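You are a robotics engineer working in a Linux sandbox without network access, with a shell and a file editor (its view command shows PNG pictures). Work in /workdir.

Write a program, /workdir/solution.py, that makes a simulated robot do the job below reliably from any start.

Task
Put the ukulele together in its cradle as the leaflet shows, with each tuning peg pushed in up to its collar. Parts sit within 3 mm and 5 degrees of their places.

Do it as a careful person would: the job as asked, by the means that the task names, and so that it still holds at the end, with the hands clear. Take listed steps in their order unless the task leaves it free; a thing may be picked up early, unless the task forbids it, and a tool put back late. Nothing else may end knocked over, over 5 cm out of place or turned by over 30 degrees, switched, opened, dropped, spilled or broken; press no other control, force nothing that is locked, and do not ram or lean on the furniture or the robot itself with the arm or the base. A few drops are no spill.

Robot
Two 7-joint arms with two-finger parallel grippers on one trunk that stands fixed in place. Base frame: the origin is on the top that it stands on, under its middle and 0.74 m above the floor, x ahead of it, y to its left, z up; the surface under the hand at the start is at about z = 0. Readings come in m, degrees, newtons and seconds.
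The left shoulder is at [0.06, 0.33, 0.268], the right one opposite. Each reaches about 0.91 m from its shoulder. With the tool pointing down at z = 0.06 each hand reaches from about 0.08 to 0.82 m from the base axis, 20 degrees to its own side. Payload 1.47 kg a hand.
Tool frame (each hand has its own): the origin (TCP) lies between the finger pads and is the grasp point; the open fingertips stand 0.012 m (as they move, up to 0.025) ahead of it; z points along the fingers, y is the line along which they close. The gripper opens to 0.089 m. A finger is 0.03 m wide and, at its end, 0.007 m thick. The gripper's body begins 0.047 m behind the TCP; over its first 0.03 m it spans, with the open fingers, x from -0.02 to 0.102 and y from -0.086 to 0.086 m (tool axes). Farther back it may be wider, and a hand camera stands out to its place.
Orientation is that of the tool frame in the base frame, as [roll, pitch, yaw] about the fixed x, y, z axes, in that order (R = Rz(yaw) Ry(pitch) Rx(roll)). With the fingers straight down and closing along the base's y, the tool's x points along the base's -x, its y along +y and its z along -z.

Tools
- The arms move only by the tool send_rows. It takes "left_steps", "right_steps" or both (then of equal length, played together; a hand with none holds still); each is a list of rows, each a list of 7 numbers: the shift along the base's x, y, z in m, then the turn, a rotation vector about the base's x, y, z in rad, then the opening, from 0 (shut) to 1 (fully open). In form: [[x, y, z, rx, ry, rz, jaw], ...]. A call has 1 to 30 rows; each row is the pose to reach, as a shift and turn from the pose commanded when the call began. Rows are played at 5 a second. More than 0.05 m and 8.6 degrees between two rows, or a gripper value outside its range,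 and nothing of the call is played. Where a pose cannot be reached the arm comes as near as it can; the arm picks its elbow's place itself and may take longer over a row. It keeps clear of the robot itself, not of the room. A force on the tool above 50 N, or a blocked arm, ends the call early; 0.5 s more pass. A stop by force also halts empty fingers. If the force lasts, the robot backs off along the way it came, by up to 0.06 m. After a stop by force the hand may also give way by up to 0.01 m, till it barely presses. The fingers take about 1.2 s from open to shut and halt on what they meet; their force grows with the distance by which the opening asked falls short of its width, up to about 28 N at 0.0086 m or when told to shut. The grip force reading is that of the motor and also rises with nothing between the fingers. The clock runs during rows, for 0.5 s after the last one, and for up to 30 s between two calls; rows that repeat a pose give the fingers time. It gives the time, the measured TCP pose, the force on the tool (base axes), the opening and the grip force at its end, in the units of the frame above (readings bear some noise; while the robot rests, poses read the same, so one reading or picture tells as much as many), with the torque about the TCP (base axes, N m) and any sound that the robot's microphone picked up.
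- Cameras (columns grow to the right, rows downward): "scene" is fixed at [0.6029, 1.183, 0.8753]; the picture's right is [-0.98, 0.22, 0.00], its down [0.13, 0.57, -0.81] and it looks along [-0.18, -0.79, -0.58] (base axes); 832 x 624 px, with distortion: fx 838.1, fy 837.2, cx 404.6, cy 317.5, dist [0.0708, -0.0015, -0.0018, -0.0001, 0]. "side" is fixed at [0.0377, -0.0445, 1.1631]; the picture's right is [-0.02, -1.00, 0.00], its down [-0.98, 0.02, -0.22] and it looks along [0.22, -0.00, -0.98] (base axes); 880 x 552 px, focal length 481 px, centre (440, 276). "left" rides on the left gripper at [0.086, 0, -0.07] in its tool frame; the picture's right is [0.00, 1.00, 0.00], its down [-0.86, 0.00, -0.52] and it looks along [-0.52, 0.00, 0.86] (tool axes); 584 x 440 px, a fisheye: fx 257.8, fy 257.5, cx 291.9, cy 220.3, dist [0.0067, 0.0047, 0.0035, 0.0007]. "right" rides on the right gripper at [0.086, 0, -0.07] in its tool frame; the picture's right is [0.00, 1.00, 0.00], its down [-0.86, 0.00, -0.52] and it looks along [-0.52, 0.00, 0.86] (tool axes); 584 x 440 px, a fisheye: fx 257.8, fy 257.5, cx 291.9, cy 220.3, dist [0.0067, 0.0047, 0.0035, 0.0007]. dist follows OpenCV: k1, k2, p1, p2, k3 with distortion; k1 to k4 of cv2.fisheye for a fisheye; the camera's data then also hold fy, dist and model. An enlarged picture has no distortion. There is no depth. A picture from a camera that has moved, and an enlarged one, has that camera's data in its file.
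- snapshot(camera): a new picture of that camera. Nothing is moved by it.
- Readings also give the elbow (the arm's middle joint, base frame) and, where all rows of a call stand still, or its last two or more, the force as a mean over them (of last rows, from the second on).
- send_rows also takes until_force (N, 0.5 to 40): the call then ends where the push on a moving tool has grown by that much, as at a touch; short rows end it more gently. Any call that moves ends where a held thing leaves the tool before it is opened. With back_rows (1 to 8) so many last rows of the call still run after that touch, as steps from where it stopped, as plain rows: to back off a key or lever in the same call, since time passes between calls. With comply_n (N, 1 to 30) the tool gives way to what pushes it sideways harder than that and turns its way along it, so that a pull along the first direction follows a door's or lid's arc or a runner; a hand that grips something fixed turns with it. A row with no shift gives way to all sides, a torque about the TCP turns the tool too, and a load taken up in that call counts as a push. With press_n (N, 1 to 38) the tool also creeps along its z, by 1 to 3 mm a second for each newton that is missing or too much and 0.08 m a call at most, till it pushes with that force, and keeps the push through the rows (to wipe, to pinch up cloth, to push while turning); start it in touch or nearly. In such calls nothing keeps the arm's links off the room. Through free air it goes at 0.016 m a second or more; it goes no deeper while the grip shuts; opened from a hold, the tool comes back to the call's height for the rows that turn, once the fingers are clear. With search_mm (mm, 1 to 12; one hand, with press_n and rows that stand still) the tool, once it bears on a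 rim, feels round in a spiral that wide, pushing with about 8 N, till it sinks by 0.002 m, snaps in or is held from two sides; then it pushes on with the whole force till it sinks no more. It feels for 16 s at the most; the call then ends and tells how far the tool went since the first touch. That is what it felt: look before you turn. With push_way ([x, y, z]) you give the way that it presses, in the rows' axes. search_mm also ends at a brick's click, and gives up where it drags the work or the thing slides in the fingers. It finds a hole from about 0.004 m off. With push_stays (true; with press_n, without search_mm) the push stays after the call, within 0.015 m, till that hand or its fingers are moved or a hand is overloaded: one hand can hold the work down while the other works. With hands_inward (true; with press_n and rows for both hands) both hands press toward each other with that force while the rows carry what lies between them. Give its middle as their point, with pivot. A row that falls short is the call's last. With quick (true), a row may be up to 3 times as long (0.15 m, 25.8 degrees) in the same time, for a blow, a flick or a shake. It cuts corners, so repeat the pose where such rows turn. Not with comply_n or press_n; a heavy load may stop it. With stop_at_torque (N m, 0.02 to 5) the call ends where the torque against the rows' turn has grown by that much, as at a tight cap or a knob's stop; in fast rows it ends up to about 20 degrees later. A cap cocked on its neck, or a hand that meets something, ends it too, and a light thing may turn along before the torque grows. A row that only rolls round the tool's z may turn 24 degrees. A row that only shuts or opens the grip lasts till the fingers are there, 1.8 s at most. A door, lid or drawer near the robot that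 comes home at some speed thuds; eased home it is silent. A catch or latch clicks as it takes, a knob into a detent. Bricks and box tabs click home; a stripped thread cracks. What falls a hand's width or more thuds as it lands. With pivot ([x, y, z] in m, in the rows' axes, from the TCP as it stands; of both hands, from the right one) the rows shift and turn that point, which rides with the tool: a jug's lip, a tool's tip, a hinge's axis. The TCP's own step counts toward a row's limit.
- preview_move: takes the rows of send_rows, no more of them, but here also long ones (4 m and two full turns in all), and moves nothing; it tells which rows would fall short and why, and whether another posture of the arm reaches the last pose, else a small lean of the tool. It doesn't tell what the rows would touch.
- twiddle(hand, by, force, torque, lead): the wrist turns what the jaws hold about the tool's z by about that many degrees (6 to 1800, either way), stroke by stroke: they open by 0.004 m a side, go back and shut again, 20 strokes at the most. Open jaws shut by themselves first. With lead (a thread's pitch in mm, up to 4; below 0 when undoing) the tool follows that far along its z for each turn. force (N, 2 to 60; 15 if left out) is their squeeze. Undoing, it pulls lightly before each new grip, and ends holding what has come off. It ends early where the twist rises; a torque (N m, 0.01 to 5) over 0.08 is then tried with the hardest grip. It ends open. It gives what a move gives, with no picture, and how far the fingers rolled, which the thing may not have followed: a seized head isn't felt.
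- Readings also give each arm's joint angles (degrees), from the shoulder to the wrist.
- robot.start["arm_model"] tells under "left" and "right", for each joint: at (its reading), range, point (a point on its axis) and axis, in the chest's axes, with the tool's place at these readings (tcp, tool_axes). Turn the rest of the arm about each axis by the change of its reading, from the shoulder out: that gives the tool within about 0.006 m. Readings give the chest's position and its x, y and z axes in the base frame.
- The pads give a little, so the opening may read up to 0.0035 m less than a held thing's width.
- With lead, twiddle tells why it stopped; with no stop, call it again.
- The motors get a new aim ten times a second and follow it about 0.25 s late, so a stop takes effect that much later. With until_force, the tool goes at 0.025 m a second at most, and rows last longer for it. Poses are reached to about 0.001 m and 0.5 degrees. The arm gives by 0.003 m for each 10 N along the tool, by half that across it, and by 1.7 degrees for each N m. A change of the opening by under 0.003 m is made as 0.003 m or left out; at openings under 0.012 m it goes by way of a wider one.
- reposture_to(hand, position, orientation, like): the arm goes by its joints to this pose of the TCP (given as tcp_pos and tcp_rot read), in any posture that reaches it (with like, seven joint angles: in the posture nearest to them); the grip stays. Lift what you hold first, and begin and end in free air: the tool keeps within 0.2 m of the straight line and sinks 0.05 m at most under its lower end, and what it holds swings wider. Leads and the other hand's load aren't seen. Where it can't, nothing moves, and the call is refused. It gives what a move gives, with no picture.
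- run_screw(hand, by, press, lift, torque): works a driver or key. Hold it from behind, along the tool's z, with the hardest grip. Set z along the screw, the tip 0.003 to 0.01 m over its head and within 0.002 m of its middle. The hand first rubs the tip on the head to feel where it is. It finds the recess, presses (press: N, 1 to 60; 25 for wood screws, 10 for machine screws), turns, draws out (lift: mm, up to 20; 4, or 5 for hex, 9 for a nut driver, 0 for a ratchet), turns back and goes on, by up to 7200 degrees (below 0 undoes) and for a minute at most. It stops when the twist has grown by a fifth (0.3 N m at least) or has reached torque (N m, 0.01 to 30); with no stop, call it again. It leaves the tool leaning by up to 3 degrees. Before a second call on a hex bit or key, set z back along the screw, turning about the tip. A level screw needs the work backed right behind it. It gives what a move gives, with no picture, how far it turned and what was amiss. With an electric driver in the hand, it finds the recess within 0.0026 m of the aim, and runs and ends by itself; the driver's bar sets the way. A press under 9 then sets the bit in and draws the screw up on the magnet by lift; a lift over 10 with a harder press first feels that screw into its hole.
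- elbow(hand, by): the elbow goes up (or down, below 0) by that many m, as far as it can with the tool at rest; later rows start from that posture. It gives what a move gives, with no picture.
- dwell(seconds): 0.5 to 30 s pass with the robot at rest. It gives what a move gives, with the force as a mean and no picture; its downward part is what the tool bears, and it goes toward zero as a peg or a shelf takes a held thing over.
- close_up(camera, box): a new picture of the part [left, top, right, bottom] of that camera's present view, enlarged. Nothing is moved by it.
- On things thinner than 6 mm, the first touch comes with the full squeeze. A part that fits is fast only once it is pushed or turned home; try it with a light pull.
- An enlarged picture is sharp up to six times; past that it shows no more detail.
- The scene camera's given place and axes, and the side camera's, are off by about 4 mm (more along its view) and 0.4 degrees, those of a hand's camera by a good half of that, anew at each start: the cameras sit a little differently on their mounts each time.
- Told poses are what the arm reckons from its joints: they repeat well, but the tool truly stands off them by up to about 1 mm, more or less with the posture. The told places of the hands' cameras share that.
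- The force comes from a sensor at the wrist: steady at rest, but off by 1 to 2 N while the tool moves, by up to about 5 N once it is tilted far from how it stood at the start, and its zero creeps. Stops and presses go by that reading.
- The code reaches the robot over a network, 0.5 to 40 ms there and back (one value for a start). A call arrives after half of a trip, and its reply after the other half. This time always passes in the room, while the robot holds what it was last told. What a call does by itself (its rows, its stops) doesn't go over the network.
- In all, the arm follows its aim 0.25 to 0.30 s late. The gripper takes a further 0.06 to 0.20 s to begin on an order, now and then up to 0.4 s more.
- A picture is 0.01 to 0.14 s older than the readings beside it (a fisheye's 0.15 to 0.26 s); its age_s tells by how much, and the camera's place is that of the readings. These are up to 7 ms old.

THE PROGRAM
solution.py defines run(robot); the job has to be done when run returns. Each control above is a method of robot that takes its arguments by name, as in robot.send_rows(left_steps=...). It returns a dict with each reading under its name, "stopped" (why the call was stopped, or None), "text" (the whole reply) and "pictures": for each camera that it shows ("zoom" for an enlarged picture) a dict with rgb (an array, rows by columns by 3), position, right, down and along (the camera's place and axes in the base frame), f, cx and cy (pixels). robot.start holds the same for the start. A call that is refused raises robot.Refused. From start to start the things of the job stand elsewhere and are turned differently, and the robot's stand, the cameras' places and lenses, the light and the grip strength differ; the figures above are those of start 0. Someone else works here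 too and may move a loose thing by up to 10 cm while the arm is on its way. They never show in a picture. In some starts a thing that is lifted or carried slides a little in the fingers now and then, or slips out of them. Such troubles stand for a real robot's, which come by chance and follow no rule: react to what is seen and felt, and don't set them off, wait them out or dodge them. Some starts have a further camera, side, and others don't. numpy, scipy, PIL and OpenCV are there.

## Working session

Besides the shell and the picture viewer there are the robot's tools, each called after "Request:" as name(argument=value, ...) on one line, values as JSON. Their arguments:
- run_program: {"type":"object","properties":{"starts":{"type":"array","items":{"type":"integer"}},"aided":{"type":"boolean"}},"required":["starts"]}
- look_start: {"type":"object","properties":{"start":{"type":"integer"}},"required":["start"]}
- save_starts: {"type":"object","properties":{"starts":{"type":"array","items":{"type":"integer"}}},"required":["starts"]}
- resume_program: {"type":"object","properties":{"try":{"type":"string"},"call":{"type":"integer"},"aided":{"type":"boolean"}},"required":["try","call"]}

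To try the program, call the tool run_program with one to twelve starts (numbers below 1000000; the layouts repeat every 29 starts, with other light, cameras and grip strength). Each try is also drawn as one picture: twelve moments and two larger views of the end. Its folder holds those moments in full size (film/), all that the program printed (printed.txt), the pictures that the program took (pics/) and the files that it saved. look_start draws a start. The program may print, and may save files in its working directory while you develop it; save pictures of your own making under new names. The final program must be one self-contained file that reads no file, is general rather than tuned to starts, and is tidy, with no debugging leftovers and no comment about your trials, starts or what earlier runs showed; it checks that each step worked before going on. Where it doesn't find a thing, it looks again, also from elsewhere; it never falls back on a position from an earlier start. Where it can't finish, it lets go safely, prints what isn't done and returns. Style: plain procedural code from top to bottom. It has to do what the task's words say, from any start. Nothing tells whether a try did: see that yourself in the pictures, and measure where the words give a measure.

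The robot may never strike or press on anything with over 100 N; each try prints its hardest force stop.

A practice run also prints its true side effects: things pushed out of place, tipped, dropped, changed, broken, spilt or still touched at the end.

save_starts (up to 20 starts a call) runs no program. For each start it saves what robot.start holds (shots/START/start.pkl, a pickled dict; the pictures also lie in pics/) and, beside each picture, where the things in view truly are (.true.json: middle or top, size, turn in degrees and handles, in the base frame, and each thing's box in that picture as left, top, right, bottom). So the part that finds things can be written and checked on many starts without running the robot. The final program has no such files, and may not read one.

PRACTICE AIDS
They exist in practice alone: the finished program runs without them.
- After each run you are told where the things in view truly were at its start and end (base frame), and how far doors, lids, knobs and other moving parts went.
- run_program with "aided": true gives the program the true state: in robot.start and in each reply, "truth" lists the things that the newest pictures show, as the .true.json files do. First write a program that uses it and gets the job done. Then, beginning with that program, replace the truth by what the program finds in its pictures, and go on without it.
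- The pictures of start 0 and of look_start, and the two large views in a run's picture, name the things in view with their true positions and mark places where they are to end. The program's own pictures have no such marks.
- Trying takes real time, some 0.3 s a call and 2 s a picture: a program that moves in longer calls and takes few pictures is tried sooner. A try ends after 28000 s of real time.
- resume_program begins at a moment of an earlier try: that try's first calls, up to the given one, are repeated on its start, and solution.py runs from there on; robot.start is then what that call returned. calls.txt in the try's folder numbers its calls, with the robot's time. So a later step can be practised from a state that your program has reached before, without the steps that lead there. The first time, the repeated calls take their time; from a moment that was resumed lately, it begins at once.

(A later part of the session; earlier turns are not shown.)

```bash
cd /workdir; wc -l src/*.py; cat src/a_base.py src/e_arm.py src/f_room.py
```

```text
    92 src/a_base.py
    80 src/b_shape.py
   125 src/c_parts.py
    53 src/c_parts2.py
   184 src/d_fit.py
   149 src/d_look.py
    66 src/e_arm.py
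   132 src/f_room.py
   193 src/g_move.py
   150 src/h_survey.py
   231 src/i_plan.py
   210 src/j_pick.py
   280 src/k_fit.py
   162 src/m_run.py
  2107 total
"""Assemble the ukulele kit in its cradle, in the order of the leaflet.

Parts are found in hand-camera pictures and located by fitting their edges.
Each one is gripped, measured again in the fingers together with its seat,
fed in under force control and checked afterwards.
Poses are 4x4 matrices in metres; the shapes of the parts are given in mm.
"""
import contextlib
import functools
import itertools
from types import SimpleNamespace as Record

import cv2
import numpy as np
from numpy.linalg import inv
from scipy.interpolate import CubicSpline
from scipy.linalg import block_diag
from scipy.optimize import least_squares
from scipy.sparse.csgraph import shortest_path
from scipy.spatial import ConvexHull
from scipy.spatial.distance import cdist
from scipy.spatial.transform import Rotation

MM = 0.001
DEG = np.pi / 180
UP = np.array([0.0, 0.0, 1.0])
HANDS = ("left", "right")
PLANES = {"x": (1, 2), "y": (2, 0), "z": (0, 1)}


# ---------------------------------------------------------------- poses

def shift(x=0.0, y=0.0, z=0.0):
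    pose = np.eye(4)
    pose[:3, 3] = x, y, z
    return pose


def shift_mm(x=0.0, y=0.0, z=0.0):
    return shift(x * MM, y * MM, z * MM)


def turn(axis, degrees):
    pose = np.eye(4)
    i, j = PLANES[axis]
    pose[i, i] = pose[j, j] = np.cos(degrees * DEG)
    pose[j, i] = np.sin(degrees * DEG)
    pose[i, j] = -pose[j, i]
    return pose


def apply(pose, points):
    return np.asarray(points, float) @ pose[:3, :3].T + pose[:3, 3]


def norm(vectors):
    return np.linalg.norm(vectors, axis=-1)


def unit(vectors):
    return np.asarray(vectors, float) / (norm(vectors)[..., None] + 1e-12)


def nudged(pose, step):
    """The pose after a shift and a turn about its own origin, in base axes."""
    new = pose.copy()
    new[:3, :3] = Rotation.from_rotvec(step[3:]).as_matrix() @ pose[:3, :3]
    new[:3, 3] += step[:3]
    return new


def step_between(start, end):
    """The shift and rotation vector that nudge start to end."""
    spin = Rotation.from_matrix(end[:3, :3] @ start[:3, :3].T).as_rotvec()
    return np.concatenate([end[:3, 3] - start[:3, 3], spin])


def gap(start, end):
    """Distance in mm and angle in degrees between two poses."""
    step = step_between(start, end)
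    return norm(step[:3]) / MM, norm(step[3:]) / DEG


def cheapest(options):
    return min(options, key=lambda option: option[0])


def spread(mm, degrees):
    """Standard deviations of a pose; each argument is one number or three."""
    return np.concatenate([np.ones(3) * mm * MM, np.ones(3) * degrees * DEG])


# ---------------------------------------------------------------- the arms

UPPER_ARM = np.array([0.0525, 0.0, 0.293])
FOREARM = np.array([-0.0775, 0.0, 0.3425])
WRIST_TO_TOOL = np.array([-0.076, 0.0, 0.247])
JOINT_MARGINS = np.array([12, 4, 12, 4, 15, 4, 8])
FULL_OPENING = 89.0
POINTING_DOWN = np.diag([-1.0, 1.0, -1.0, 1.0])


def spins(axis, angles):
    """Rotation matrices about one axis, for many angles in rad."""
    matrices, (i, j) = np.tile(np.eye(3), (len(angles), 1, 1)), PLANES[axis]
    matrices[:, i, i] = matrices[:, j, j] = np.cos(angles)
    matrices[:, j, i] = np.sin(angles)
    matrices[:, i, j] = -matrices[:, j, i]
    return matrices


def wrapped(angles):
    return (angles + np.pi) % (2 * np.pi) - np.pi


def link_frames(arm, joints):
    """The axes and the origins of shoulder, forearm, wrist, hand and tool."""
    q = (np.atleast_2d(joints) * arm.signs * DEG).T
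    shoulder = spins("z", q[0]) @ spins("y", q[1])
    upper = shoulder @ spins("z", q[2])
    fore = upper @ spins("y", q[3])
    rolled = fore @ spins("z", q[4])
    hand = rolled @ spins("y", q[5])
    elbow = arm.shoulder + upper @ UPPER_ARM
    wrist = elbow + fore @ FOREARM
    return ((shoulder, fore, rolled, hand, hand @ spins("z", q[6] + np.pi)),
            (arm.shoulder[None], elbow, wrist, wrist, wrist + hand @ WRIST_TO_TOOL))


def tool_for(arm, joints):
    axes, places = link_frames(arm, joints)
    return np.r_[np.c_[axes[-1][0], places[-1][0]], [[0, 0, 0, 1]]]


def postures(arm, pose, spacing):
    """Sets of joint angles, in degrees, that put the tool at the pose."""
    q7 = np.arange(-172, 173, spacing) * DEG
    hand = pose[:3, :3] @ spins("z", -q7 - np.pi)
    reach = (pose[:3, 3] - arm.shoulder) @ hand - WRIST_TO_TOOL
    cosine = (norm(reach) ** 2 - UPPER_ARM @ UPPER_ARM - FOREARM @ FOREARM) / (2 * norm(UPPER_ARM) * norm(FOREARM))
    q4 = np.arccos(np.clip(cosine, -1, 1)) + np.arccos(unit(UPPER_ARM) @ unit(FOREARM))
    span = spins("y", -q4) @ UPPER_ARM + FOREARM
    sine = -reach[:, 1] / span[:, 0]
    keep = np.flatnonzero((np.abs(cosine) < 0.96) & (np.abs(sine) < 1))
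    if not len(keep):
        return np.zeros((0, 7))
    q5 = np.concatenate([np.arcsin(sine[keep]), np.pi - np.arcsin(sine[keep])])
    q4, q7, hand, reach, span = (value[np.tile(keep, 2)] for value in (q4, q7, hand, reach, span))
    q6 = np.arctan2(span[:, 0] * np.cos(q5), span[:, 2]) - np.arctan2(reach[:, 0], reach[:, 2])
    upper = hand @ spins("y", -q6) @ spins("z", -q5) @ spins("y", -q4)
    q1 = np.arctan2(upper[:, 1, 2], upper[:, 0, 2])
    q2 = np.arccos(np.clip(upper[:, 2, 2], -1, 1))
    q3 = np.arctan2(upper[:, 2, 1], -upper[:, 2, 0])
    joints = np.vstack([np.c_[q1, q2, q3, q4, q5, q6, q7], np.c_[q1 + np.pi, -q2, q3 + np.pi, q4, q5, q6, q7]])
    joints = wrapped(joints * arm.signs) / DEG
    return joints[np.all((joints > arm.limits[:, 0] + JOINT_MARGINS) & (joints < arm.limits[:, 1] - JOINT_MARGINS), axis=1)]


# ---------------------------------------------------------------- keeping clear

SAFE_HEIGHT = 0.105
# Balls (x, y, z, radius) that cover shoulder, forearm, wrist and hand of the right arm; the left is its mirror image.
LINK_BALLS = [np.array(balls) * MM for balls in (
    [(0, 0, 0, 60), (0, 80, 0, 62), (0, 65, 90, 58), (0, 0, 130, 55), (0, 0, 210, 60)],
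    [(0, 0, 0, 58), (0, -80, 0, 55), (-78, -70, 70, 55), (-78, 0, 80, 52), (-78, 0, 140, 50), (-78, 0, 200, 48)],
    [(0, -50, -85, 42), (0, -60, 0, 48), (0, 0, 0, 50)],
    [(-76, 0, -23, 50), (-76, 0, 37, 48), (-76, 0, 87, 48), (-76, 0, 127, 50)])]


def fingertip(opening):
    """How far the fingertips stand ahead of the TCP, in mm; the fingers swing on links."""
    return np.sqrt(55 ** 2 - (opening / 2 - 9.035) ** 2) - 30.04


@functools.lru_cache(maxsize=None)
def gripper_model(width, spare=0.0, margin=0.0):
    """The gripper in its tool frame, with the room its fingers sweep as they open from width by spare mm a side."""
    tip = max(fingertip(width), fingertip(width + 2 * spare)) + margin
    root, inner, outer = fingertip(width + 2 * spare) - 38, width / 2 - margin, width / 2 + spare + margin
    pieces = [solid(corners(both(15 + margin), (side * inner, side * (outer + 7)), (root, tip))
                    + corners(both(9 + margin), [side * (outer + 13)], (root, tip - 19)), False) for side in both(1)]
    pieces += [solid(corners(both(19), (side * inner, side * (outer + 17)), [root])
                     + corners(both(19), [side * (outer + 42)], (root - 23, -77))
                     + corners(both(19), [0], (-62, -77)), False) for side in both(1)]
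    pieces += [solid(corners(both(20), both(47), [-47]) + corners(both(38), both(50), (-110, -150)), False),
               block((0, 104), both(16), (-125, -53), False), block((-55, 0), both(16), (-110, -72), False)]
    return model_of(pieces)


def stand_model(arms):
    """What is fixed of the robot: the camera pole with its foot and clamp, and the pedestals of the arms."""
    pieces = [turned([(53, 0), (53, 45), (40, 85)], drawn=False), block((-80, 72), both(28), (85, 122), False),
              solid(circle(18, (0, 0, 120)) + circle(18, (-180, 0, 760)), False)]
    return model_of(pieces + [turned([(74, -5), (74, 270)], arm.shoulder * [1, 1, 0] / MM, drawn=False) for arm in arms])


def distance_to(model, points):
    """How far points in a model's frame lie outside its solids (a little less than the true distance)."""
    listed = points.reshape(-1, 3).T
    distances = [(planes[:, :3] @ listed + planes[:, 3:]).max(axis=0) for planes in model.solids]
    return np.min(distances, axis=0).reshape(points.shape[:-1])


def outside_box(kind, pose, points):
    planes = kind.model.box @ inv(pose)
    return (planes[:, :3] @ points.reshape(-1, 3).T + planes[:, 3:]).max(axis=0).reshape(points.shape[:-1])


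def hand_balls(arm):
    """Balls (centre and radius, in the tool frame) that cover the gripper and its load."""
    half = arm.opening / 2
    balls = [(85, 0, -75, 25), (50, 0, -100, 25), (-35, 0, -90, 25), (0, 0, -75, 45)]
    balls += [ball for side in both(1) for ball in ((0, side * (half + 16), -52, 30), (0, side * (half + 4), 0, 22))]
    balls = np.array(balls) * MM
    if arm.load:
        points = apply(arm.hold, thinned(arm.load.kind.model.skin, 20 * MM))
        balls = np.vstack([balls, np.c_[points, np.full(len(points), 12 * MM)]])
    return balls


def all_balls(arm, joints, hand):
    """Centres, for each set of joints, and radii of the balls that cover the arm's links, then of the hand's."""
    groups = zip([*LINK_BALLS, hand], *link_frames(arm, joints))
    centres = [balls[:, :3] * [1, arm.signs[0], 1] @ turning.transpose(0, 2, 1) + place[:, None] for balls, turning, place in groups]
    return np.concatenate(centres, axis=1), np.vstack([*LINK_BALLS, hand])[:, 3]


def other_arm(cell, arm):
    return cell.arms[arm is cell.arms[0]]


def room_in_walls(cell, centres, radii, aloft):
    """How far balls are from the walls, the leaflet and the things on the table."""
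    gaps = [centres[..., 2] - (0.065 if aloft else 0.025), cell.far[0] - centres[..., 0], centres[..., 1] - cell.near[1]]
    gaps += [distance_to(thing.kind.model, apply(inv(thing.pose), centres)) for thing in named(cell, "leaflet")]
    gaps += [outside_box(thing.kind, thing.pose, centres) - 0.01 for thing in named(cell, "body") + named(cell, "neck")]
    return (np.min(gaps, axis=0) - radii).min(axis=1)


def room(cell, arm, joints, beside, aloft=False):
    """The clearance of the arm for each set of joints: from the robot itself, and from the room.

    beside lists postures of the other arm. Fingers and load count only where they have to stay aloft.
    """
    other, links = other_arm(cell, arm), slice(None if aloft else sum(map(len, LINK_BALLS)))
    centres, radii = all_balls(arm, joints, hand_balls(arm)[:None if aloft else 4])
    theirs, their_radii = all_balls(other, beside, hand_balls(other))
    apart = cdist(theirs.reshape(-1, 3), centres.reshape(-1, 3)) - np.tile(their_radii, len(theirs))[:, None]
    robot = np.minimum(apart.min(axis=0).reshape(len(centres), -1) - 0.02, distance_to(cell.stand, centres))
    robot[:, :5] = 1
    robot[:, 11:] = np.minimum(robot[:, 11:], (norm(centres[:, 11:, None] - centres[:, None, :5]) - radii[:5]).min(axis=2))
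    return np.array([(robot - radii).min(axis=1), room_in_walls(cell, centres[:, links], radii[links], aloft)])


def room_aloft(cell, arm, joints):
    return room(cell, arm, joints, other_arm(cell, arm).joints, True).min(axis=0)


def bend_between(first, second):
    """How different two postures are, in degrees; near the upright, only the sum of joints 1 and 3 counts."""
    change = np.asarray(second) - first
    return norm(np.stack([change[..., 0] + change[..., 2], norm(change * [0.3, 1, 0.3, 1, 1, 1, 1])], axis=-1))


def best_posture(cell, arm, pose, like=None, beside=None, spacing=4):
    """The joint angles that reach the pose most comfortably, as (cost, joints); the cost is infinite if none do."""
    joints = postures(arm, pose, spacing)
    if not len(joints):
        return np.inf, None
    other = other_arm(cell, arm)
    robot, walls = room(cell, arm, joints, beside if beside is not None else other.joints if other.load else other.parked)
    # With its forearm rolled over, the arm swings its elbow out by itself, so it needs room for that.
    for rolled in joints[:, 4] > 125, joints[:, 4] < -125:
        walls[rolled] = walls[rolled].min(initial=1)
    clear = np.minimum(robot, walls)
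    cost = np.abs(joints[:, [2, 4]]).sum(axis=1) / 120 + np.maximum(0, joints[:, 3] - 125) / 25
    cost += 3 * (np.abs(joints[:, 4]) > 100) + np.maximum(0, np.abs(joints[:, [2, 6]]) - [50, 145]).sum(axis=1) / 30
    cost += np.where(clear < 0.002, np.inf, np.maximum(0, 1.7 - clear / 0.025) ** 2)
    best = np.argmin(cost if like is None else cost + bend_between(like, joints) / 20)
    return cost[best], joints[best]


def way_cost(cell, arm, start, end):
    """What it costs to go straight from one set of joint angles to another; infinite if the way is not clear."""
    clear = room_aloft(cell, arm, np.linspace(start, end, 4 + int(np.abs(end - start).max() / 5)))
    if clear.min() < min(0.015, clear[0] - 0.003, clear[-1] - 0.003):
        return np.inf
    return 1 + np.abs(end - start).max() / 180 + 60 * max(0, min(0.04, clear[0], clear[-1]) - clear.min())
```

```bash
cd /workdir; cat src/g_move.py src/h_survey.py
```

```text
# ---------------------------------------------------------------- moving and looking

CAMERA_AXES = np.array([[0, 1, 0], [-0.856, 0, -0.517], [-0.517, 0, 0.856]])
CAMERA_PLACE = np.array([0.086, 0.0, -0.07])
WIDE_BOX = [157, 0, 427, 270]
# How far off and how high above the work a watching hand may stand, and how far it then leans.
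WATCH_POSTS = [(0.1, 0.08, 25), (0.14, 0.08, 35), (0.12, 0.13, 20), (0.18, 0.12, 35), (0.12, 0.22, 5), (0.2, 0.22, 20)]


def take_readings(cell, reply):
    for arm in cell.arms:
        arm.tool = shift(*reply[arm.name + "_tcp_pos"])
        arm.tool[:3, :3] = Rotation.from_euler("xyz", reply[arm.name + "_tcp_rot"], degrees=True).as_matrix()
        arm.joints = np.array(reply[arm.name + "_joint angles"], float)
        arm.force = np.array(reply[arm.name + "_wrist_force"], float)
        arm.opening = reply[arm.name + "_opening"] / MM
        # The joints move in small steps, so the readings scatter about the pose that was commanded.
        scatter = np.clip(0.75 * step_between(arm.tool, arm.aim), *both(spread(0.5, 0.15)))
        arm.aim = nudged(arm.tool, scatter)
    for arm in cell.arms:
        if arm.load:
            arm.load.pose = arm.tool @ arm.hold
            if arm.opening < arm.least_opening:
                lost, arm.load = arm.load, None
                lost.strayed = True
                raise RuntimeError(f"the {lost.name} slipped out of the fingers")
    return reply.get("stopped")


def send(cell, arm, steps, other_steps=None, **options):
    """Play steps, each a shift and turn from the commanded pose; tells why they were stopped, if they were."""
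    for each, its_steps in (arm, steps), (other_arm(cell, arm), other_steps):
        if its_steps is not None:
            options[each.name + "_steps"] = [[*map(float, step), float(each.jaw / FULL_OPENING)] for step in its_steps]
            each.aim = nudged(each.aim, its_steps[-1])
    return take_readings(cell, cell.robot.send_rows(**options))


def glide(cell, arm, pose, pace=25.0, **options):
    """Move straight to a pose, by pace mm a row."""
    distance, angle = gap(arm.aim, pose)
    count = int(np.clip(np.ceil(max(distance / pace, angle / 6)), 1, 28))
    shares = np.minimum(np.arange(1, count + 3) / count, 1)
    return send(cell, arm, np.outer(shares, step_between(arm.aim, pose)), **options)


def balk(cell, arm, pose, message):
    """Give up the present attempt, and keep later plans away from this pose of the tool."""
    cell.balked.append((arm, shift(z=-0.04) @ pose, (100, 35)))
    raise RuntimeError(f"the {arm.name} arm {message}")


def balks_at(cell, arm, tool):
    return sum(hand is arm and np.all(np.less(gap(tool, pose), extent)) for hand, pose, extent in cell.balked)


def move(cell, arm, pose, pace=25.0):
    stopped = glide(cell, arm, pose, pace)
    if stopped or max(gap(arm.tool, pose)) > 4:
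        balk(cell, arm, pose, f"did not arrive: {stopped}")


def set_jaw(cell, arm, opening):
    arm.jaw = min(opening, FULL_OPENING)
    send(cell, arm, np.zeros((3, 6)))


def raised(arm, pose):
    """The pose lifted until hand and load pass over all that lies on the table."""
    balls = hand_balls(arm)
    return shift(z=max(0, SAFE_HEIGHT - np.min(apply(pose, balls[:, :3])[:, 2] - balls[:, 3]))) @ pose


def looking(x, y, z, heading, lean=0):
    """The tool pointing down at a place, with its camera looking toward the heading."""
    return shift(x, y, z) @ turn("z", heading) @ turn("y", -lean) @ POINTING_DOWN


def route(cell, arm, goal):
    """The sets of joint angles by way of which the arm reaches the goal in the clear."""
    if way_cost(cell, arm, arm.joints, goal) < 3:
        return [goal]
    for count in 2, 6, 12:
        stops, size = [arm.joints, goal, arm.parked], (30 * count, 7)
        for end in arm.joints, goal:
            around = np.clip(cell.chance.normal(end, 8 + count, size), *(arm.limits.T - np.array(both(JOINT_MARGINS))))
            stops += list(around[np.argsort(-room_aloft(cell, arm, around))[:count]])
        ends = np.where(cell.chance.random(size) < cell.chance.random((size[0], 1)), arm.joints, goal)
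        between = ends + (arm.parked - ends) * np.clip(cell.chance.uniform(-0.5, 1.3, size), 0, 1)
        stops += list(between[room_aloft(cell, arm, between) > 0.03][:5 * count])
        costs = np.zeros((len(stops), len(stops)))
        for i, j in itertools.combinations(range(len(stops)), 2):
            costs[i, j] = way_cost(cell, arm, stops[i], stops[j])
        following = shortest_path(costs, directed=False, indices=1, return_predecessors=True)[1]
        way = [following[0]]
        while way[-1] > 1:
            way.append(following[way[-1]])
        if way[-1] == 1:
            return [stops[i] for i in way]
    balk(cell, arm, tool_for(arm, goal), "has no clear way")


def swing(cell, arm, goal, halvings=3):
    """Go straight to a set of joint angles, in legs that are short enough for reposture_to."""
    pose, places = tool_for(arm, goal), link_frames(arm, np.linspace(arm.joints, goal, 20))[1][-1]
    strays = norm(places - np.linspace(places[0], places[-1], 20)).max()
    if strays < 0.15 and places[[0, -1], 2].min() - places[:, 2].min() < 0.035:
        angles = Rotation.from_matrix(pose[:3, :3]).as_euler("xyz", degrees=True)
        with contextlib.suppress(cell.robot.Refused):
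            reply = cell.robot.reposture_to(hand=arm.name, position=places[-1].tolist(),
                                            orientation=angles.tolist(), like=goal.tolist())
            arm.aim = pose
            if take_readings(cell, reply):
                raise RuntimeError(f"the {arm.name} arm was stopped on its way")
            return
    if not halvings:
        return move(cell, arm, pose)
    swing(cell, arm, (arm.joints + goal) / 2, halvings - 1)
    swing(cell, arm, goal, halvings - 1)


def fly(cell, arm, goal):
    """Go to a set of joint angles, over the top of everything on the table."""
    if gap(arm.tool, raised(arm, arm.tool))[0] > 3:
        glide(cell, arm, raised(arm, arm.tool))
    if gap(arm.tool, raised(arm, arm.tool))[0] > 50:
        balk(cell, arm, arm.tool, "cannot rise")
    for stop in route(cell, arm, goal):
        cell.last_flown = arm
        swing(cell, arm, stop)
    take_readings(cell, cell.robot.dwell(seconds=0.5))


def travel(cell, arm, pose, like=None):
    """Take the tool to a pose, coming from above."""
    comfort, joints = best_posture(cell, arm, raised(arm, pose), like, other_arm(cell, arm).joints, 0.5)
    if comfort == np.inf:
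        balk(cell, arm, pose, "cannot reach")
    if np.abs(joints - arm.joints).max() > 35 or norm((pose - arm.tool)[:2, 3]) > 0.04:
        fly(cell, arm, joints)
    move(cell, arm, pose)


def park(cell, arm):
    """Raise an arm out of the other's way."""
    if np.abs(arm.joints - arm.parked).max() > 5:
        fly(cell, arm, arm.parked)
    if arm.jaw < FULL_OPENING and not arm.load:
        set_jaw(cell, arm, FULL_OPENING)


def watch(cell, arm, points, working):
    """Put a free hand where its camera sees the points across the other hand's line of sight; tells if it could.

    working is the posture toward which the other arm is going to move meanwhile.
    """
    worker, middle, options = other_arm(cell, arm), points.mean(axis=0), []
    screens = [(gripper_model(round(worker.opening), 0, 2), worker.tool), *screens_for(cell, worker.load)]
    for heading, (distance, height, lean) in itertools.product(range(0, 360, 20), WATCH_POSTS):
        pose = shift(*middle) @ turn("z", heading) @ looking(-distance, 0, height, 0, lean)
        cost, joints = best_posture(cell, arm, pose, beside=[worker.joints, working])
        if cost < 4 and room(cell, arm, joints, [worker.joints, working], True).min() > 0.02:
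            hidden = hidden_by(screens, apply(pose, CAMERA_PLACE), points).mean()
            aslant = abs(unit(pose[:2, 0]) @ worker.tool[:2, 0] + 0.3)
            options.append((cost / 3 + 5 * (hidden + distance + height) + aslant, joints))
    for _, joints in sorted(options, key=lambda option: option[0]):
        if way_cost(cell, arm, arm.joints, joints) < 3:
            fly(cell, arm, joints)
            return True
    return False


def picture(cell, arm, points=None):
    """An undistorted view from a hand's camera: a wide one, or one enlarged to hold the points."""
    box = WIDE_BOX
    if points is not None:
        rays = unit((apply(inv(arm.tool), points) - CAMERA_PLACE) @ CAMERA_AXES.T)
        spots = [292, 220] + 258 * np.arccos(rays[:, 2:]) * unit(rays[:, :2])
        low, high = np.clip([spots.min(axis=0), spots.max(axis=0)], [110, 0], [474, 370])
        half = np.clip(np.max(high - low) / 2 + 14, 45, 165)
        middle = np.clip((low + high) / 2, half, np.subtract([584, 440], half + 0.01))
        box = [*map(float, middle - half), *map(float, middle + half)]
    shot = cell.robot.close_up(camera=arm.name, box=box)["pictures"]["zoom"]
    told = shift(*shot["position"])
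    told[:3, :3] = Rotation.from_matrix(np.c_[shot["right"], shot["down"], shot["along"]]).as_matrix()
    image = cv2.GaussianBlur(np.asarray(shot["rgb"], np.float32), (0, 0), 0.7)
    if points is None:
        arm.table = table_tint(image)
    return Record(arm=arm, told=told, pose=told @ arm.mount, f=shot["f"], centre=np.array([shot["cx"], shot["cy"]]) - 0.5,
                  image=image, table=arm.table, grain=4.0, open=np.ones(image.shape[:2], np.float32), fields={},
                  screens=[(gripper_model(round(each.opening), 0, 2), each.tool) for each in cell.arms])


# ---------------------------------------------------------------- the survey

LOOKOUTS = {"left": [(0.42, 0.1, 180), (0.24, 0.08, 150), (0.3, 0.14, 60), (0.42, 0.42, 180)],
            "right": [(0.45, -0.12, 180), (0.24, -0.1, 210), (0.17, -0.06, 100), (0.52, -0.34, 180), (0.3, -0.42, 160)]}
FLOORS = (0, 9, 63)


def named(cell, name):
    return [thing for thing in cell.things if thing.name == name and not thing.strayed]


def screens_for(cell, *subjects):
    """The models and poses of all known things but the subjects."""
    screens = [(thing.kind.model, thing.pose) for thing in cell.things
               if not thing.strayed and all(thing is not each for each in subjects)]
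    return screens + [(CRADLE, body.home @ shift_mm(z=-1.5)) for body in named(cell, "body") if body.home is not None]


def centre_of(thing):
    return apply(thing.pose, thing.kind.middle)


def levelled(pose, height):
    return shift(*pose[:2, 3], height) @ turn("z", np.arctan2(pose[1, 0], pose[0, 0]) / DEG)


def table_shows(views, points):
    """For each view and point, how much the picture looks like bare table there; not a number if it is out of view."""
    shares = []
    for view in views:
        spots = pixels(view, points)
        alike = likeness(view, colours_at(view.image, spots[None])[0], TABLE)
        shares.append(np.where(in_picture(view, spots) & (spots[:, 1] < 0.93 * len(view.image)), alike, np.nan))
    return np.array(shares)


def measure_table(cell):
    """Note the bare parts of the table and its extent; walls stand along its far and right edges."""
    grid = np.array(corners(np.arange(-0.2, 1.0, 0.01), np.arange(-0.9, 0.9, 0.01), [0]))
    shares = table_shows(cell.views, grid)
    bare = np.nansum(shares, axis=0) > 0.3 * np.isfinite(shares).sum(axis=0)
    bare = cv2.morphologyEx(bare.reshape(120, 180).astype(np.uint8), cv2.MORPH_OPEN, np.ones((5, 5))).ravel() > 0
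    cell.near, cell.far = np.percentile(grid[bare, :2], [0.3, 99.7], axis=0)
    cell.bare = grid[np.all(np.isnan(shares), axis=0) < (np.nan_to_num(shares).max(axis=0) > 0.5) & bare]


def sweep(cell):
    """Take fresh views of the whole table."""
    cell.views = []
    for arm in cell.arms:
        park(cell, other_arm(cell, arm))
        for x, y, heading in LOOKOUTS[arm.name]:
            travel(cell, arm, looking(x, y, 0.42, heading))
            cell.views.append(picture(cell, arm))


def circle_over(cell, arms, points):
    """Views of the points from three sides, taken by whichever of the arms gets there best."""
    tours = []
    for arm in arms:
        stops = []
        for side in (60, 180, 300):
            options = []
            for veer, x, y in itertools.product((0, -25, 25), *[(0, -0.05, 0.05, -0.14, 0.14)] * 2):
                pose = looking(*points.mean(axis=0)[:2] + (x, y), 0.26, side + veer)
                options.append((best_posture(cell, arm, pose)[0] + abs(veer) / 50 + 20 * np.hypot(x, y), pose))
            stops.append(cheapest(options))
        tours.append((sum(cost for cost, _ in stops), arm, stops))
    _, arm, stops = cheapest(tours)
    park(cell, other_arm(cell, arm))
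    for _, pose in stops:
        travel(cell, arm, pose)
        cell.views.append(picture(cell, arm, points))
    return cell.views[-len(stops):]


def calibrate_cameras(cell, body):
    for arm in cell.arms[::-1]:
        views = circle_over(cell, [arm], apply(body.pose, body.kind.hull))
        arm.mount, seen = calibrate(BODY_ON_PLATE, body.pose, views)
        body.pose = body.home = levelled(seen, body.pose[2, 3])
        for view in cell.views:
            view.pose = view.told @ view.arm.mount
        score = edge_score(BODY_ON_PLATE, seen, views)
        dbg("calibrated", arm.name, score, pstr(arm.mount), pstr(seen))
        if score < 0.6:
            raise RuntimeError("the body is not where it seemed to be")


def find(cell, things, views, floors=(0,)):
    """Give each of some like things one of the places where the views show such a thing."""
    name, kind, screens = things[0].name, things[0].kind, screens_for(cell, *things)
    found = []
    for score, pose in search(kind, views, screens, floors, tries=12 if kind.size > 0.13 else 60):
        middle = apply(pose, kind.middle)
        inside = min(distance_to(model, apply(inv(place), middle)) for model, place in [(cell.stand, np.eye(4)), *screens])
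        if np.all((cell.near < middle[:2]) & (middle[:2] < cell.far)) and inside > -0.01:
            found.append((score - 0.1 * misses_at(cell, name, middle), pose))
    found.sort(key=lambda entry: -entry[0])
    dbg("found", name, [(round(float(score), 2), (apply(pose, kind.middle) / MM).round().tolist()) for score, pose in found[:len(things) + 1]])
    for thing, (score, pose) in zip(things, found):
        if score > 0.3:
            thing.pose, thing.strayed = pose if thing.host else levelled(pose, kind.lies[0][2, 3]), False
            guess = guess_of(kind.model, thing.pose, spread(2, 3) if thing.host else spread((3, 3, 0.2), (0.1, 0.1, 2)))
            thing.pose = fit([guess], views_of(centre_of(thing), views, ())[:5] or views, screens, 3)[0].pose


def survey(cell):
    """Look over the whole table, calibrate the hand cameras on the body, and note where everything lies."""
    sweep(cell)
    measure_table(cell)
    dbg("table", cell.near, cell.far)
    for name in KINDS:
        things, views = [thing for thing in cell.things if thing.name == name], cell.views
        for rack in named(cell, "rack") if name == "peg" else ():
            views = circle_over(cell, cell.arms, apply(rack.pose, rack.kind.hull * 1.3))
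        find(cell, things, views)
        if name == "body":
            calibrate_cameras(cell, *things)


def find_again(cell, thing):
    """Look for a thing near where it was last, then all over the table; it may also lie on the ukulele."""
    if thing.pose is not None:
        around = centre_of(thing) * [1, 1, 0] + corners(both(0.12), both(0.12), [0])
        views = circle_over(cell, cell.arms, around)
        seen, = refit([guess_of(thing.kind.model, thing.pose, spread(3, 4))], views, screens_for(cell, thing))
        dbg("still there?", seen.score, gap(seen.pose, thing.pose))
        if seen.score > SURE:
            thing.pose, thing.strayed = seen.pose, False
        else:
            find(cell, [thing], views, FLOORS)
    if thing.strayed:
        sweep(cell)
        find(cell, [thing], cell.views, FLOORS)
    if thing.strayed:
        raise RuntimeError(f"the {thing.name} is nowhere to be seen")


def miss(cell, thing, message):
    """Note that a thing is not where it was thought to be, and give up the present attempt."""
    thing.strayed = True
    cell.misses.append((thing.name, centre_of(thing)))
    raise RuntimeError(message)


def misses_at(cell, name, point):
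    return sum(other == name and norm(place - point) < 0.015 for other, place in cell.misses)
```

```bash
cd /workdir; cat src/i_plan.py
```

```text
# ---------------------------------------------------------------- choosing a grip

# The closing line of a pinch across a part's sides, across its ends, and across its top and bottom edges.
CLOSINGS = {"sides": np.eye(4), "ends": turn("z", 90), "edges": turn("x", 90)}
MEETING_PLACE = 0.38, 0.0, 0.2
BARS = "brace", "saddle", "string guide"


def pinch(x, z, width, face, cover, handicap=0.0, across="sides", lean=45, aside=15):
    """A place to pinch a part (mm, degrees): the half length and half height of the faces there, the least
    share of them that the fingers must cover, and how far the fingers may lean and stand aside."""
    return Record(pose=shift_mm(x, 0, z) @ CLOSINGS[across], width=width, face=face, cover=cover,
                  handicap=handicap, across=across, lean=lean, aside=aside)


def bar_pinches(length, width):
    """A bar is best held by its sides; a pinch at one end leaves room for the other hand."""
    ends = both(19 if length < 60 else 30)
    pinches = [pinch(0, -8, width, (18, 8), 0.2)] + [pinch(x, -8, width, (9, 8), 0.3, 1.2, aside=5) for x in ends]
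    pinches += [pinch(x, -8, 16, (9, width / 2), 0.7, 0, "edges", lean=15, aside=0) for x in ends]
    return pinches + [pinch(0, -8, length, (width / 2, 8), 0.25, 1.5, "ends", lean=90)] * (length < 60)


PINCHES = {
    "brace": bar_pinches(128, 10),
    "neck": [pinch(x, -5, 44.3 - 0.046 * x, (16, 5), 0.4, abs(x - 130) / 8) for x in (130, 105, 155)],
    "soundboard": [pinch(-51.65, 3.2, 62.2, (2, 3.2), 0.8, lean=0, aside=5)],
    "rosette": [pinch(0, -3, 57.8, (3, 3), 0.8, aside=5)],
    "bridge": [pinch(x, -4.5, 24, (16, 4.5), 0.3, abs(x) / 14) for x in (0, 20, -20)]
              + [pinch(0, -4.5, 72, (12, 4.5), 0.4, 1.5, "ends")],
    "saddle": bar_pinches(39, 4),
    "string guide": bar_pinches(36, 6),
    "fretboard": [pinch(x, -2.7, 40.7 - 0.048 * x, (16, 2.7), 0.5, abs(x) / 25) for x in (0, 30, -30, 60, -60)],
    "peg": [pinch(-19.5, 0, 21, (6, 4), 0.6, aside=10), pinch(-0.8, 0, 54.5, (3, 3), 0.6, 1.5, "ends", lean=90, aside=12)],
}


@functools.lru_cache(maxsize=None)
def grips_for(name):
    """All ways to hold a part: the pose of the tool in the part's frame, the width, and how poor the hold is."""
    grips = []
    for each in PINCHES[name]:
        face = np.array(corners(np.linspace(*both(each.face[0]), 13), [0], np.linspace(*both(each.face[1]), 17)))
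        leans, asides = range(-each.lean, each.lean + 1, 15), range(-each.aside, each.aside + 1, 5)
        for side, lean, aside in itertools.product((0, 180), leans, asides):
            axes = turn("z", side) @ turn("y", lean) @ POINTING_DOWN
            across, _, along = apply(inv(axes), face).T
            there = distance_to(KINDS[name].model, apply(each.pose, face * MM)) < each.width / 2 * MM
            for depth in np.linspace(along.min(), along.max(), 9)[2:] + 0.01:
                cover = np.mean(there & (np.abs(across - aside) < 15) & (along < depth))
                if cover > each.cover * there.mean():
                    tool = each.pose @ axes @ shift_mm(aside, 0, depth - fingertip(each.width))
                    cost = each.handicap + 3 * (1 - cover) + 0.006 * aside ** 2 + 0.02 * abs(aside)
                    grips.append(Record(tool=tool, width=each.width, across=each.across, cost=cost))
    return sorted(grips, key=lambda grip: grip.cost)


def obstacles_near(cell, thing, pose):
    """Points on everything that the gripper could meet as it comes down to the thing at the pose."""
    points = [apply(place, model.skin) for model, place in screens_for(cell, thing)]
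    points += [apply(arm.tool, gripper_model(round(arm.opening)).skin) for arm in cell.arms if arm.load]
    points, top = np.vstack([cell.stand.skin, *points]), apply(pose, thing.kind.hull)[:, 2].max()
    away = outside_box(thing.kind, pose, points)
    roof = points[(away < 0.05) & (points[:, 2] > top + 0.01) & (points[:, 2] < SAFE_HEIGHT)]
    under = [roof - np.outer(share * (roof[:, 2] - top), UP) for share in (0.5, 1)]
    return np.vstack([points[away < 0.03], thinned(np.vstack([points[away < 0.2], *under]), 9 * MM)])


def crowding(cell, obstacles, tool, width, spare):
    """What it costs that things are near the gripper at this pose; infinite if it would touch one."""
    gripper = gripper_model(width, spare)
    hull = apply(tool, gripper.hull)
    floor = hull[:, 2].min() / MM
    if floor < 0.6 or hull[:, 0].max() > cell.far[0] - 0.01 or hull[:, 1].min() < cell.near[1] + 0.01:
        return np.inf
    near = obstacles[np.all((obstacles > hull.min(axis=0) - 0.01) & (obstacles < hull.max(axis=0) + 0.01), axis=1)]
    clear = distance_to(gripper, apply(inv(tool), near)).min(initial=1) / MM
    return np.inf if clear < 0.6 else 0.25 * max(0, 3 - min(clear, floor)) ** 2 + 0.03 * max(0, 10 - clear)


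def clutter(cell, tool, width, spare):
    """The share of the fingers' room that no picture shows to be empty."""
    spots = corners(np.linspace(-16, 16, 7), [side * (width / 2 + spare + out) for side in both(1) for out in (2, 8)],
                    [fingertip(width) - 2])
    return np.mean(np.nan_to_num(table_shows(cell.views, apply(tool, np.array(spots) * MM))).max(axis=0) < 0.4)


def tilt_of(tool):
    return np.arccos(np.clip(-tool[2, 2], -1, 1)) / DEG


def comfort(cell, arm, tool, lead_in=np.zeros(3)):
    """The best posture, as (cost, joints), for a tool pose that is reached from above and then along the lead-in."""
    cost, joints = best_posture(cell, arm, tool)
    before = joints
    for height in np.linspace(0, max(0.08, 0.145 - tool[2, 3]), 3)[0 if lead_in.any() else 1:]:
        if cost < np.inf:
            after, (strain, before) = before, best_posture(cell, arm, shift(*height * UP - lead_in) @ tool, before)
            cost = max(cost, strain) if strain < np.inf and bend_between(before, after) < 45 else np.inf
    return cost + 4 * balks_at(cell, arm, tool) + 0.4 * np.any(np.greater(gap(arm.tool, tool), (120, 20))), joints


def rough_comfort(cell, arm, tool, known):
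    """The cost of a tool pose's best posture, remembered in known for all poses that are much the same."""
    key = arm.name, *np.round(tool[:3] * [8, 8, 8, 60]).ravel()
    if key not in known:
        known[key] = best_posture(cell, arm, tool)[0]
    return known[key]


def plan_grip(cell, thing, onward=lambda arm, grip, limit: (0, True)):
    """The cheapest way to pick the thing up, or None.

    onward(arm, grip, limit) gives the cost and the particulars of what follows, if that costs less than limit.
    """
    obstacles, known, options = obstacles_near(cell, thing, thing.pose), {}, []
    for twin, grip in itertools.product(thing.kind.twins, grips_for(thing.name)):
        tool = thing.pose @ twin @ grip.tool
        for arm in [arm for arm in cell.arms if not arm.load and tilt_of(tool) < 50]:
            cost = grip.cost + (tilt_of(tool) / 25) ** 2
            options.append((cost + rough_comfort(cell, arm, tool, known), cost, arm, grip, twin, tool))
    best = Record(cost=18, arm=None)
    for rough, cost, arm, grip, twin, tool in sorted(options, key=lambda option: option[0]):
        if rough >= best.cost:
            break
        near, spare = min((crowding(cell, obstacles, tool, grip.width + 4, spare - 2) + handicap, spare)
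                          for spare, handicap in ((4.5, 0), (2, 1)))
        rest, goal = onward(arm, grip, best.cost - rough - near) if rough + near < best.cost else (0, None)
        if goal:
            strain, joints = comfort(cell, arm, tool)
            cost += strain + near + rest + 2 * clutter(cell, tool, grip.width, spare) ** 0.5 * (tool[2, 3] < SAFE_HEIGHT)
            if cost < best.cost:
                best = Record(cost=cost, arm=arm, grip=grip, twin=twin, tool=tool, joints=joints,
                              jaw=grip.width + 2 * spare, goal=goal)
    return best if best.arm else None


def to_places(cell, thing, places, seated=False):
    """An onward step for plan_grip: to bring the thing to one of the places, each (handicap, pose).

    To be seated it should not be hidden by the fingers, and a peg needs room for the other hand to back it.
    """
    known, goals, nearby, backings, backed = {}, {}, {}, {}, seated and thing.name == "peg"

    def goal_at(arm, grip, pose):
        spot, tool = tuple(np.round(apply(pose, thing.kind.middle), 2)), pose @ grip.tool
        if spot not in nearby:
            nearby[spot] = obstacles_near(cell, thing, pose)
        goal = Record(cost=crowding(cell, nearby[spot], tool, grip.width, 3), pose=pose, tool=tool, seated=seated)
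        if goal.cost < np.inf:
            strain, goal.joints = comfort(cell, arm, tool, backed * 0.04 * way_in(thing))
            goal.cost += strain
        if goal.cost < np.inf and backed:
            key = arm.name, *np.round(goal.joints / 5)
            if key not in backings:
                backings[key] = stance(cell, other_arm(cell, arm), far_faces(cell, thing), goal.joints, nearby[spot])[0]
            goal.cost += 0.4 * backings[key]
        return goal

    def onward(arm, grip, limit):
        best = None
        for number, (handicap, pose) in enumerate(places):
            tilt, key = tilt_of(pose @ grip.tool), (arm.name, id(grip), number)
            cost = handicap + min((tilt / 15) ** 2, 3 + tilt / 45) + 5 * (seated and grip.across != "sides")
            if tilt < 50 and cost < limit and cost + rough_comfort(cell, arm, pose @ grip.tool, known) < limit:
                if key not in goals:
                    goals[key] = goal_at(arm, grip, pose)
                if cost + goals[key].cost < limit:
                    limit, best = cost + goals[key].cost, goals[key]
        return limit, best

    return onward


def to_other_hand(cell, thing):
    """An onward step for plan_grip: to hold out a bar that lay flat, so that the other hand can take its sides."""
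    offers = {}
    for arm in cell.arms:
        pose = shift(*MEETING_PLACE) @ turn("x", 45 * np.sign(arm.shoulder[1])) @ shift(*-thing.kind.middle)
        offers[arm.name] = to_places(cell, thing, [(-4, pose @ twin) for twin in thing.kind.twins])
    return lambda arm, grip, limit: offers[arm.name](arm, grip, limit) if grip.across == "edges" else (limit, None)


def seats_of(thing, above=0):
    return [(0, shift_mm(z=above) @ thing.host.pose @ thing.seat @ twin) for twin in thing.kind.twins]


def way_in(thing):
    return (thing.host.pose @ thing.seat)[:3, 0] if thing.name == "peg" else -UP


def seating_of(cell, thing):
    """The onward step that seats a thing, and for each arm the grip that does it best, as (cost, arm, grip)."""
    seating = Record(onward=to_places(cell, thing, seats_of(thing, thing.drop), seated=True), best=[])
    for arm in cell.arms:
        best = 14, arm, None
        for grip in grips_for(thing.name):
            rest, goal = seating.onward(arm, grip, best[0] - grip.cost - 0.3)
            best = (grip.cost + rest, arm, grip) if goal else best
        seating.best += [best] if best[2] else []
    if not seating.best:
        raise RuntimeError(f"no arm can get at the seat of the {thing.name}")
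    return seating


def free_places(cell, thing, grips):
    """Poses in which the thing would stand upright on bare table, away from all else, ready for one of the grips."""
    taken = [apply(pose, thinned(model.skin, 0.01)) for model, pose in screens_for(cell, thing)]
    taken += [apply(final_pose(part), thinned(part.kind.model.skin, 0.01)) for part in cell.parts]
    spots = cell.bare[np.all(np.round(cell.bare[:, :2] * 100) % 2 == 0, axis=1)]
    radius = thing.kind.size / 2 + 0.02
    bareness = np.sum(cdist(spots, cell.bare) < radius, axis=1) / (np.pi * (radius * 100) ** 2)
    clear = cdist(spots[:, :2], np.vstack(taken)[:, :2]).min(axis=1) - thing.kind.size / 2
    cost = 30 * np.maximum(0, 0.95 - bareness) + 100 * np.maximum(0, 0.04 - clear) + 30 * np.maximum(0, 0.16 - spots[:, 0])
    places = []
    for _, arm, _ in 2 * grips:
        best = np.argmin(cost + ((norm(spots - arm.shoulder * [1, 1, 0]) - 0.38) / 0.2) ** 2 + norm(spots - centre_of(thing)))
        for heading in range(0, 360, 30):
            pose = lying_flat(thing.kind, shift(*spots[best]) @ turn("z", heading) @ shift(*-thing.kind.middle))
            poses = [pose @ twin for twin in thing.kind.twins[:4]]
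            onward = min(rest + comfort(cell, each, pose @ grip.tool)[0] if tilt_of(pose @ grip.tool) < 50 else np.inf
                         for pose in poses for rest, each, grip in grips)
            places += [(cost[best] + onward - cheapest(grips)[0], pose) for pose in poses]
        cost[norm(spots - spots[best]) < 0.08] = np.inf
    return places


def final_pose(thing):
    return final_pose(thing.host) @ thing.seat if thing.host else thing.home
```

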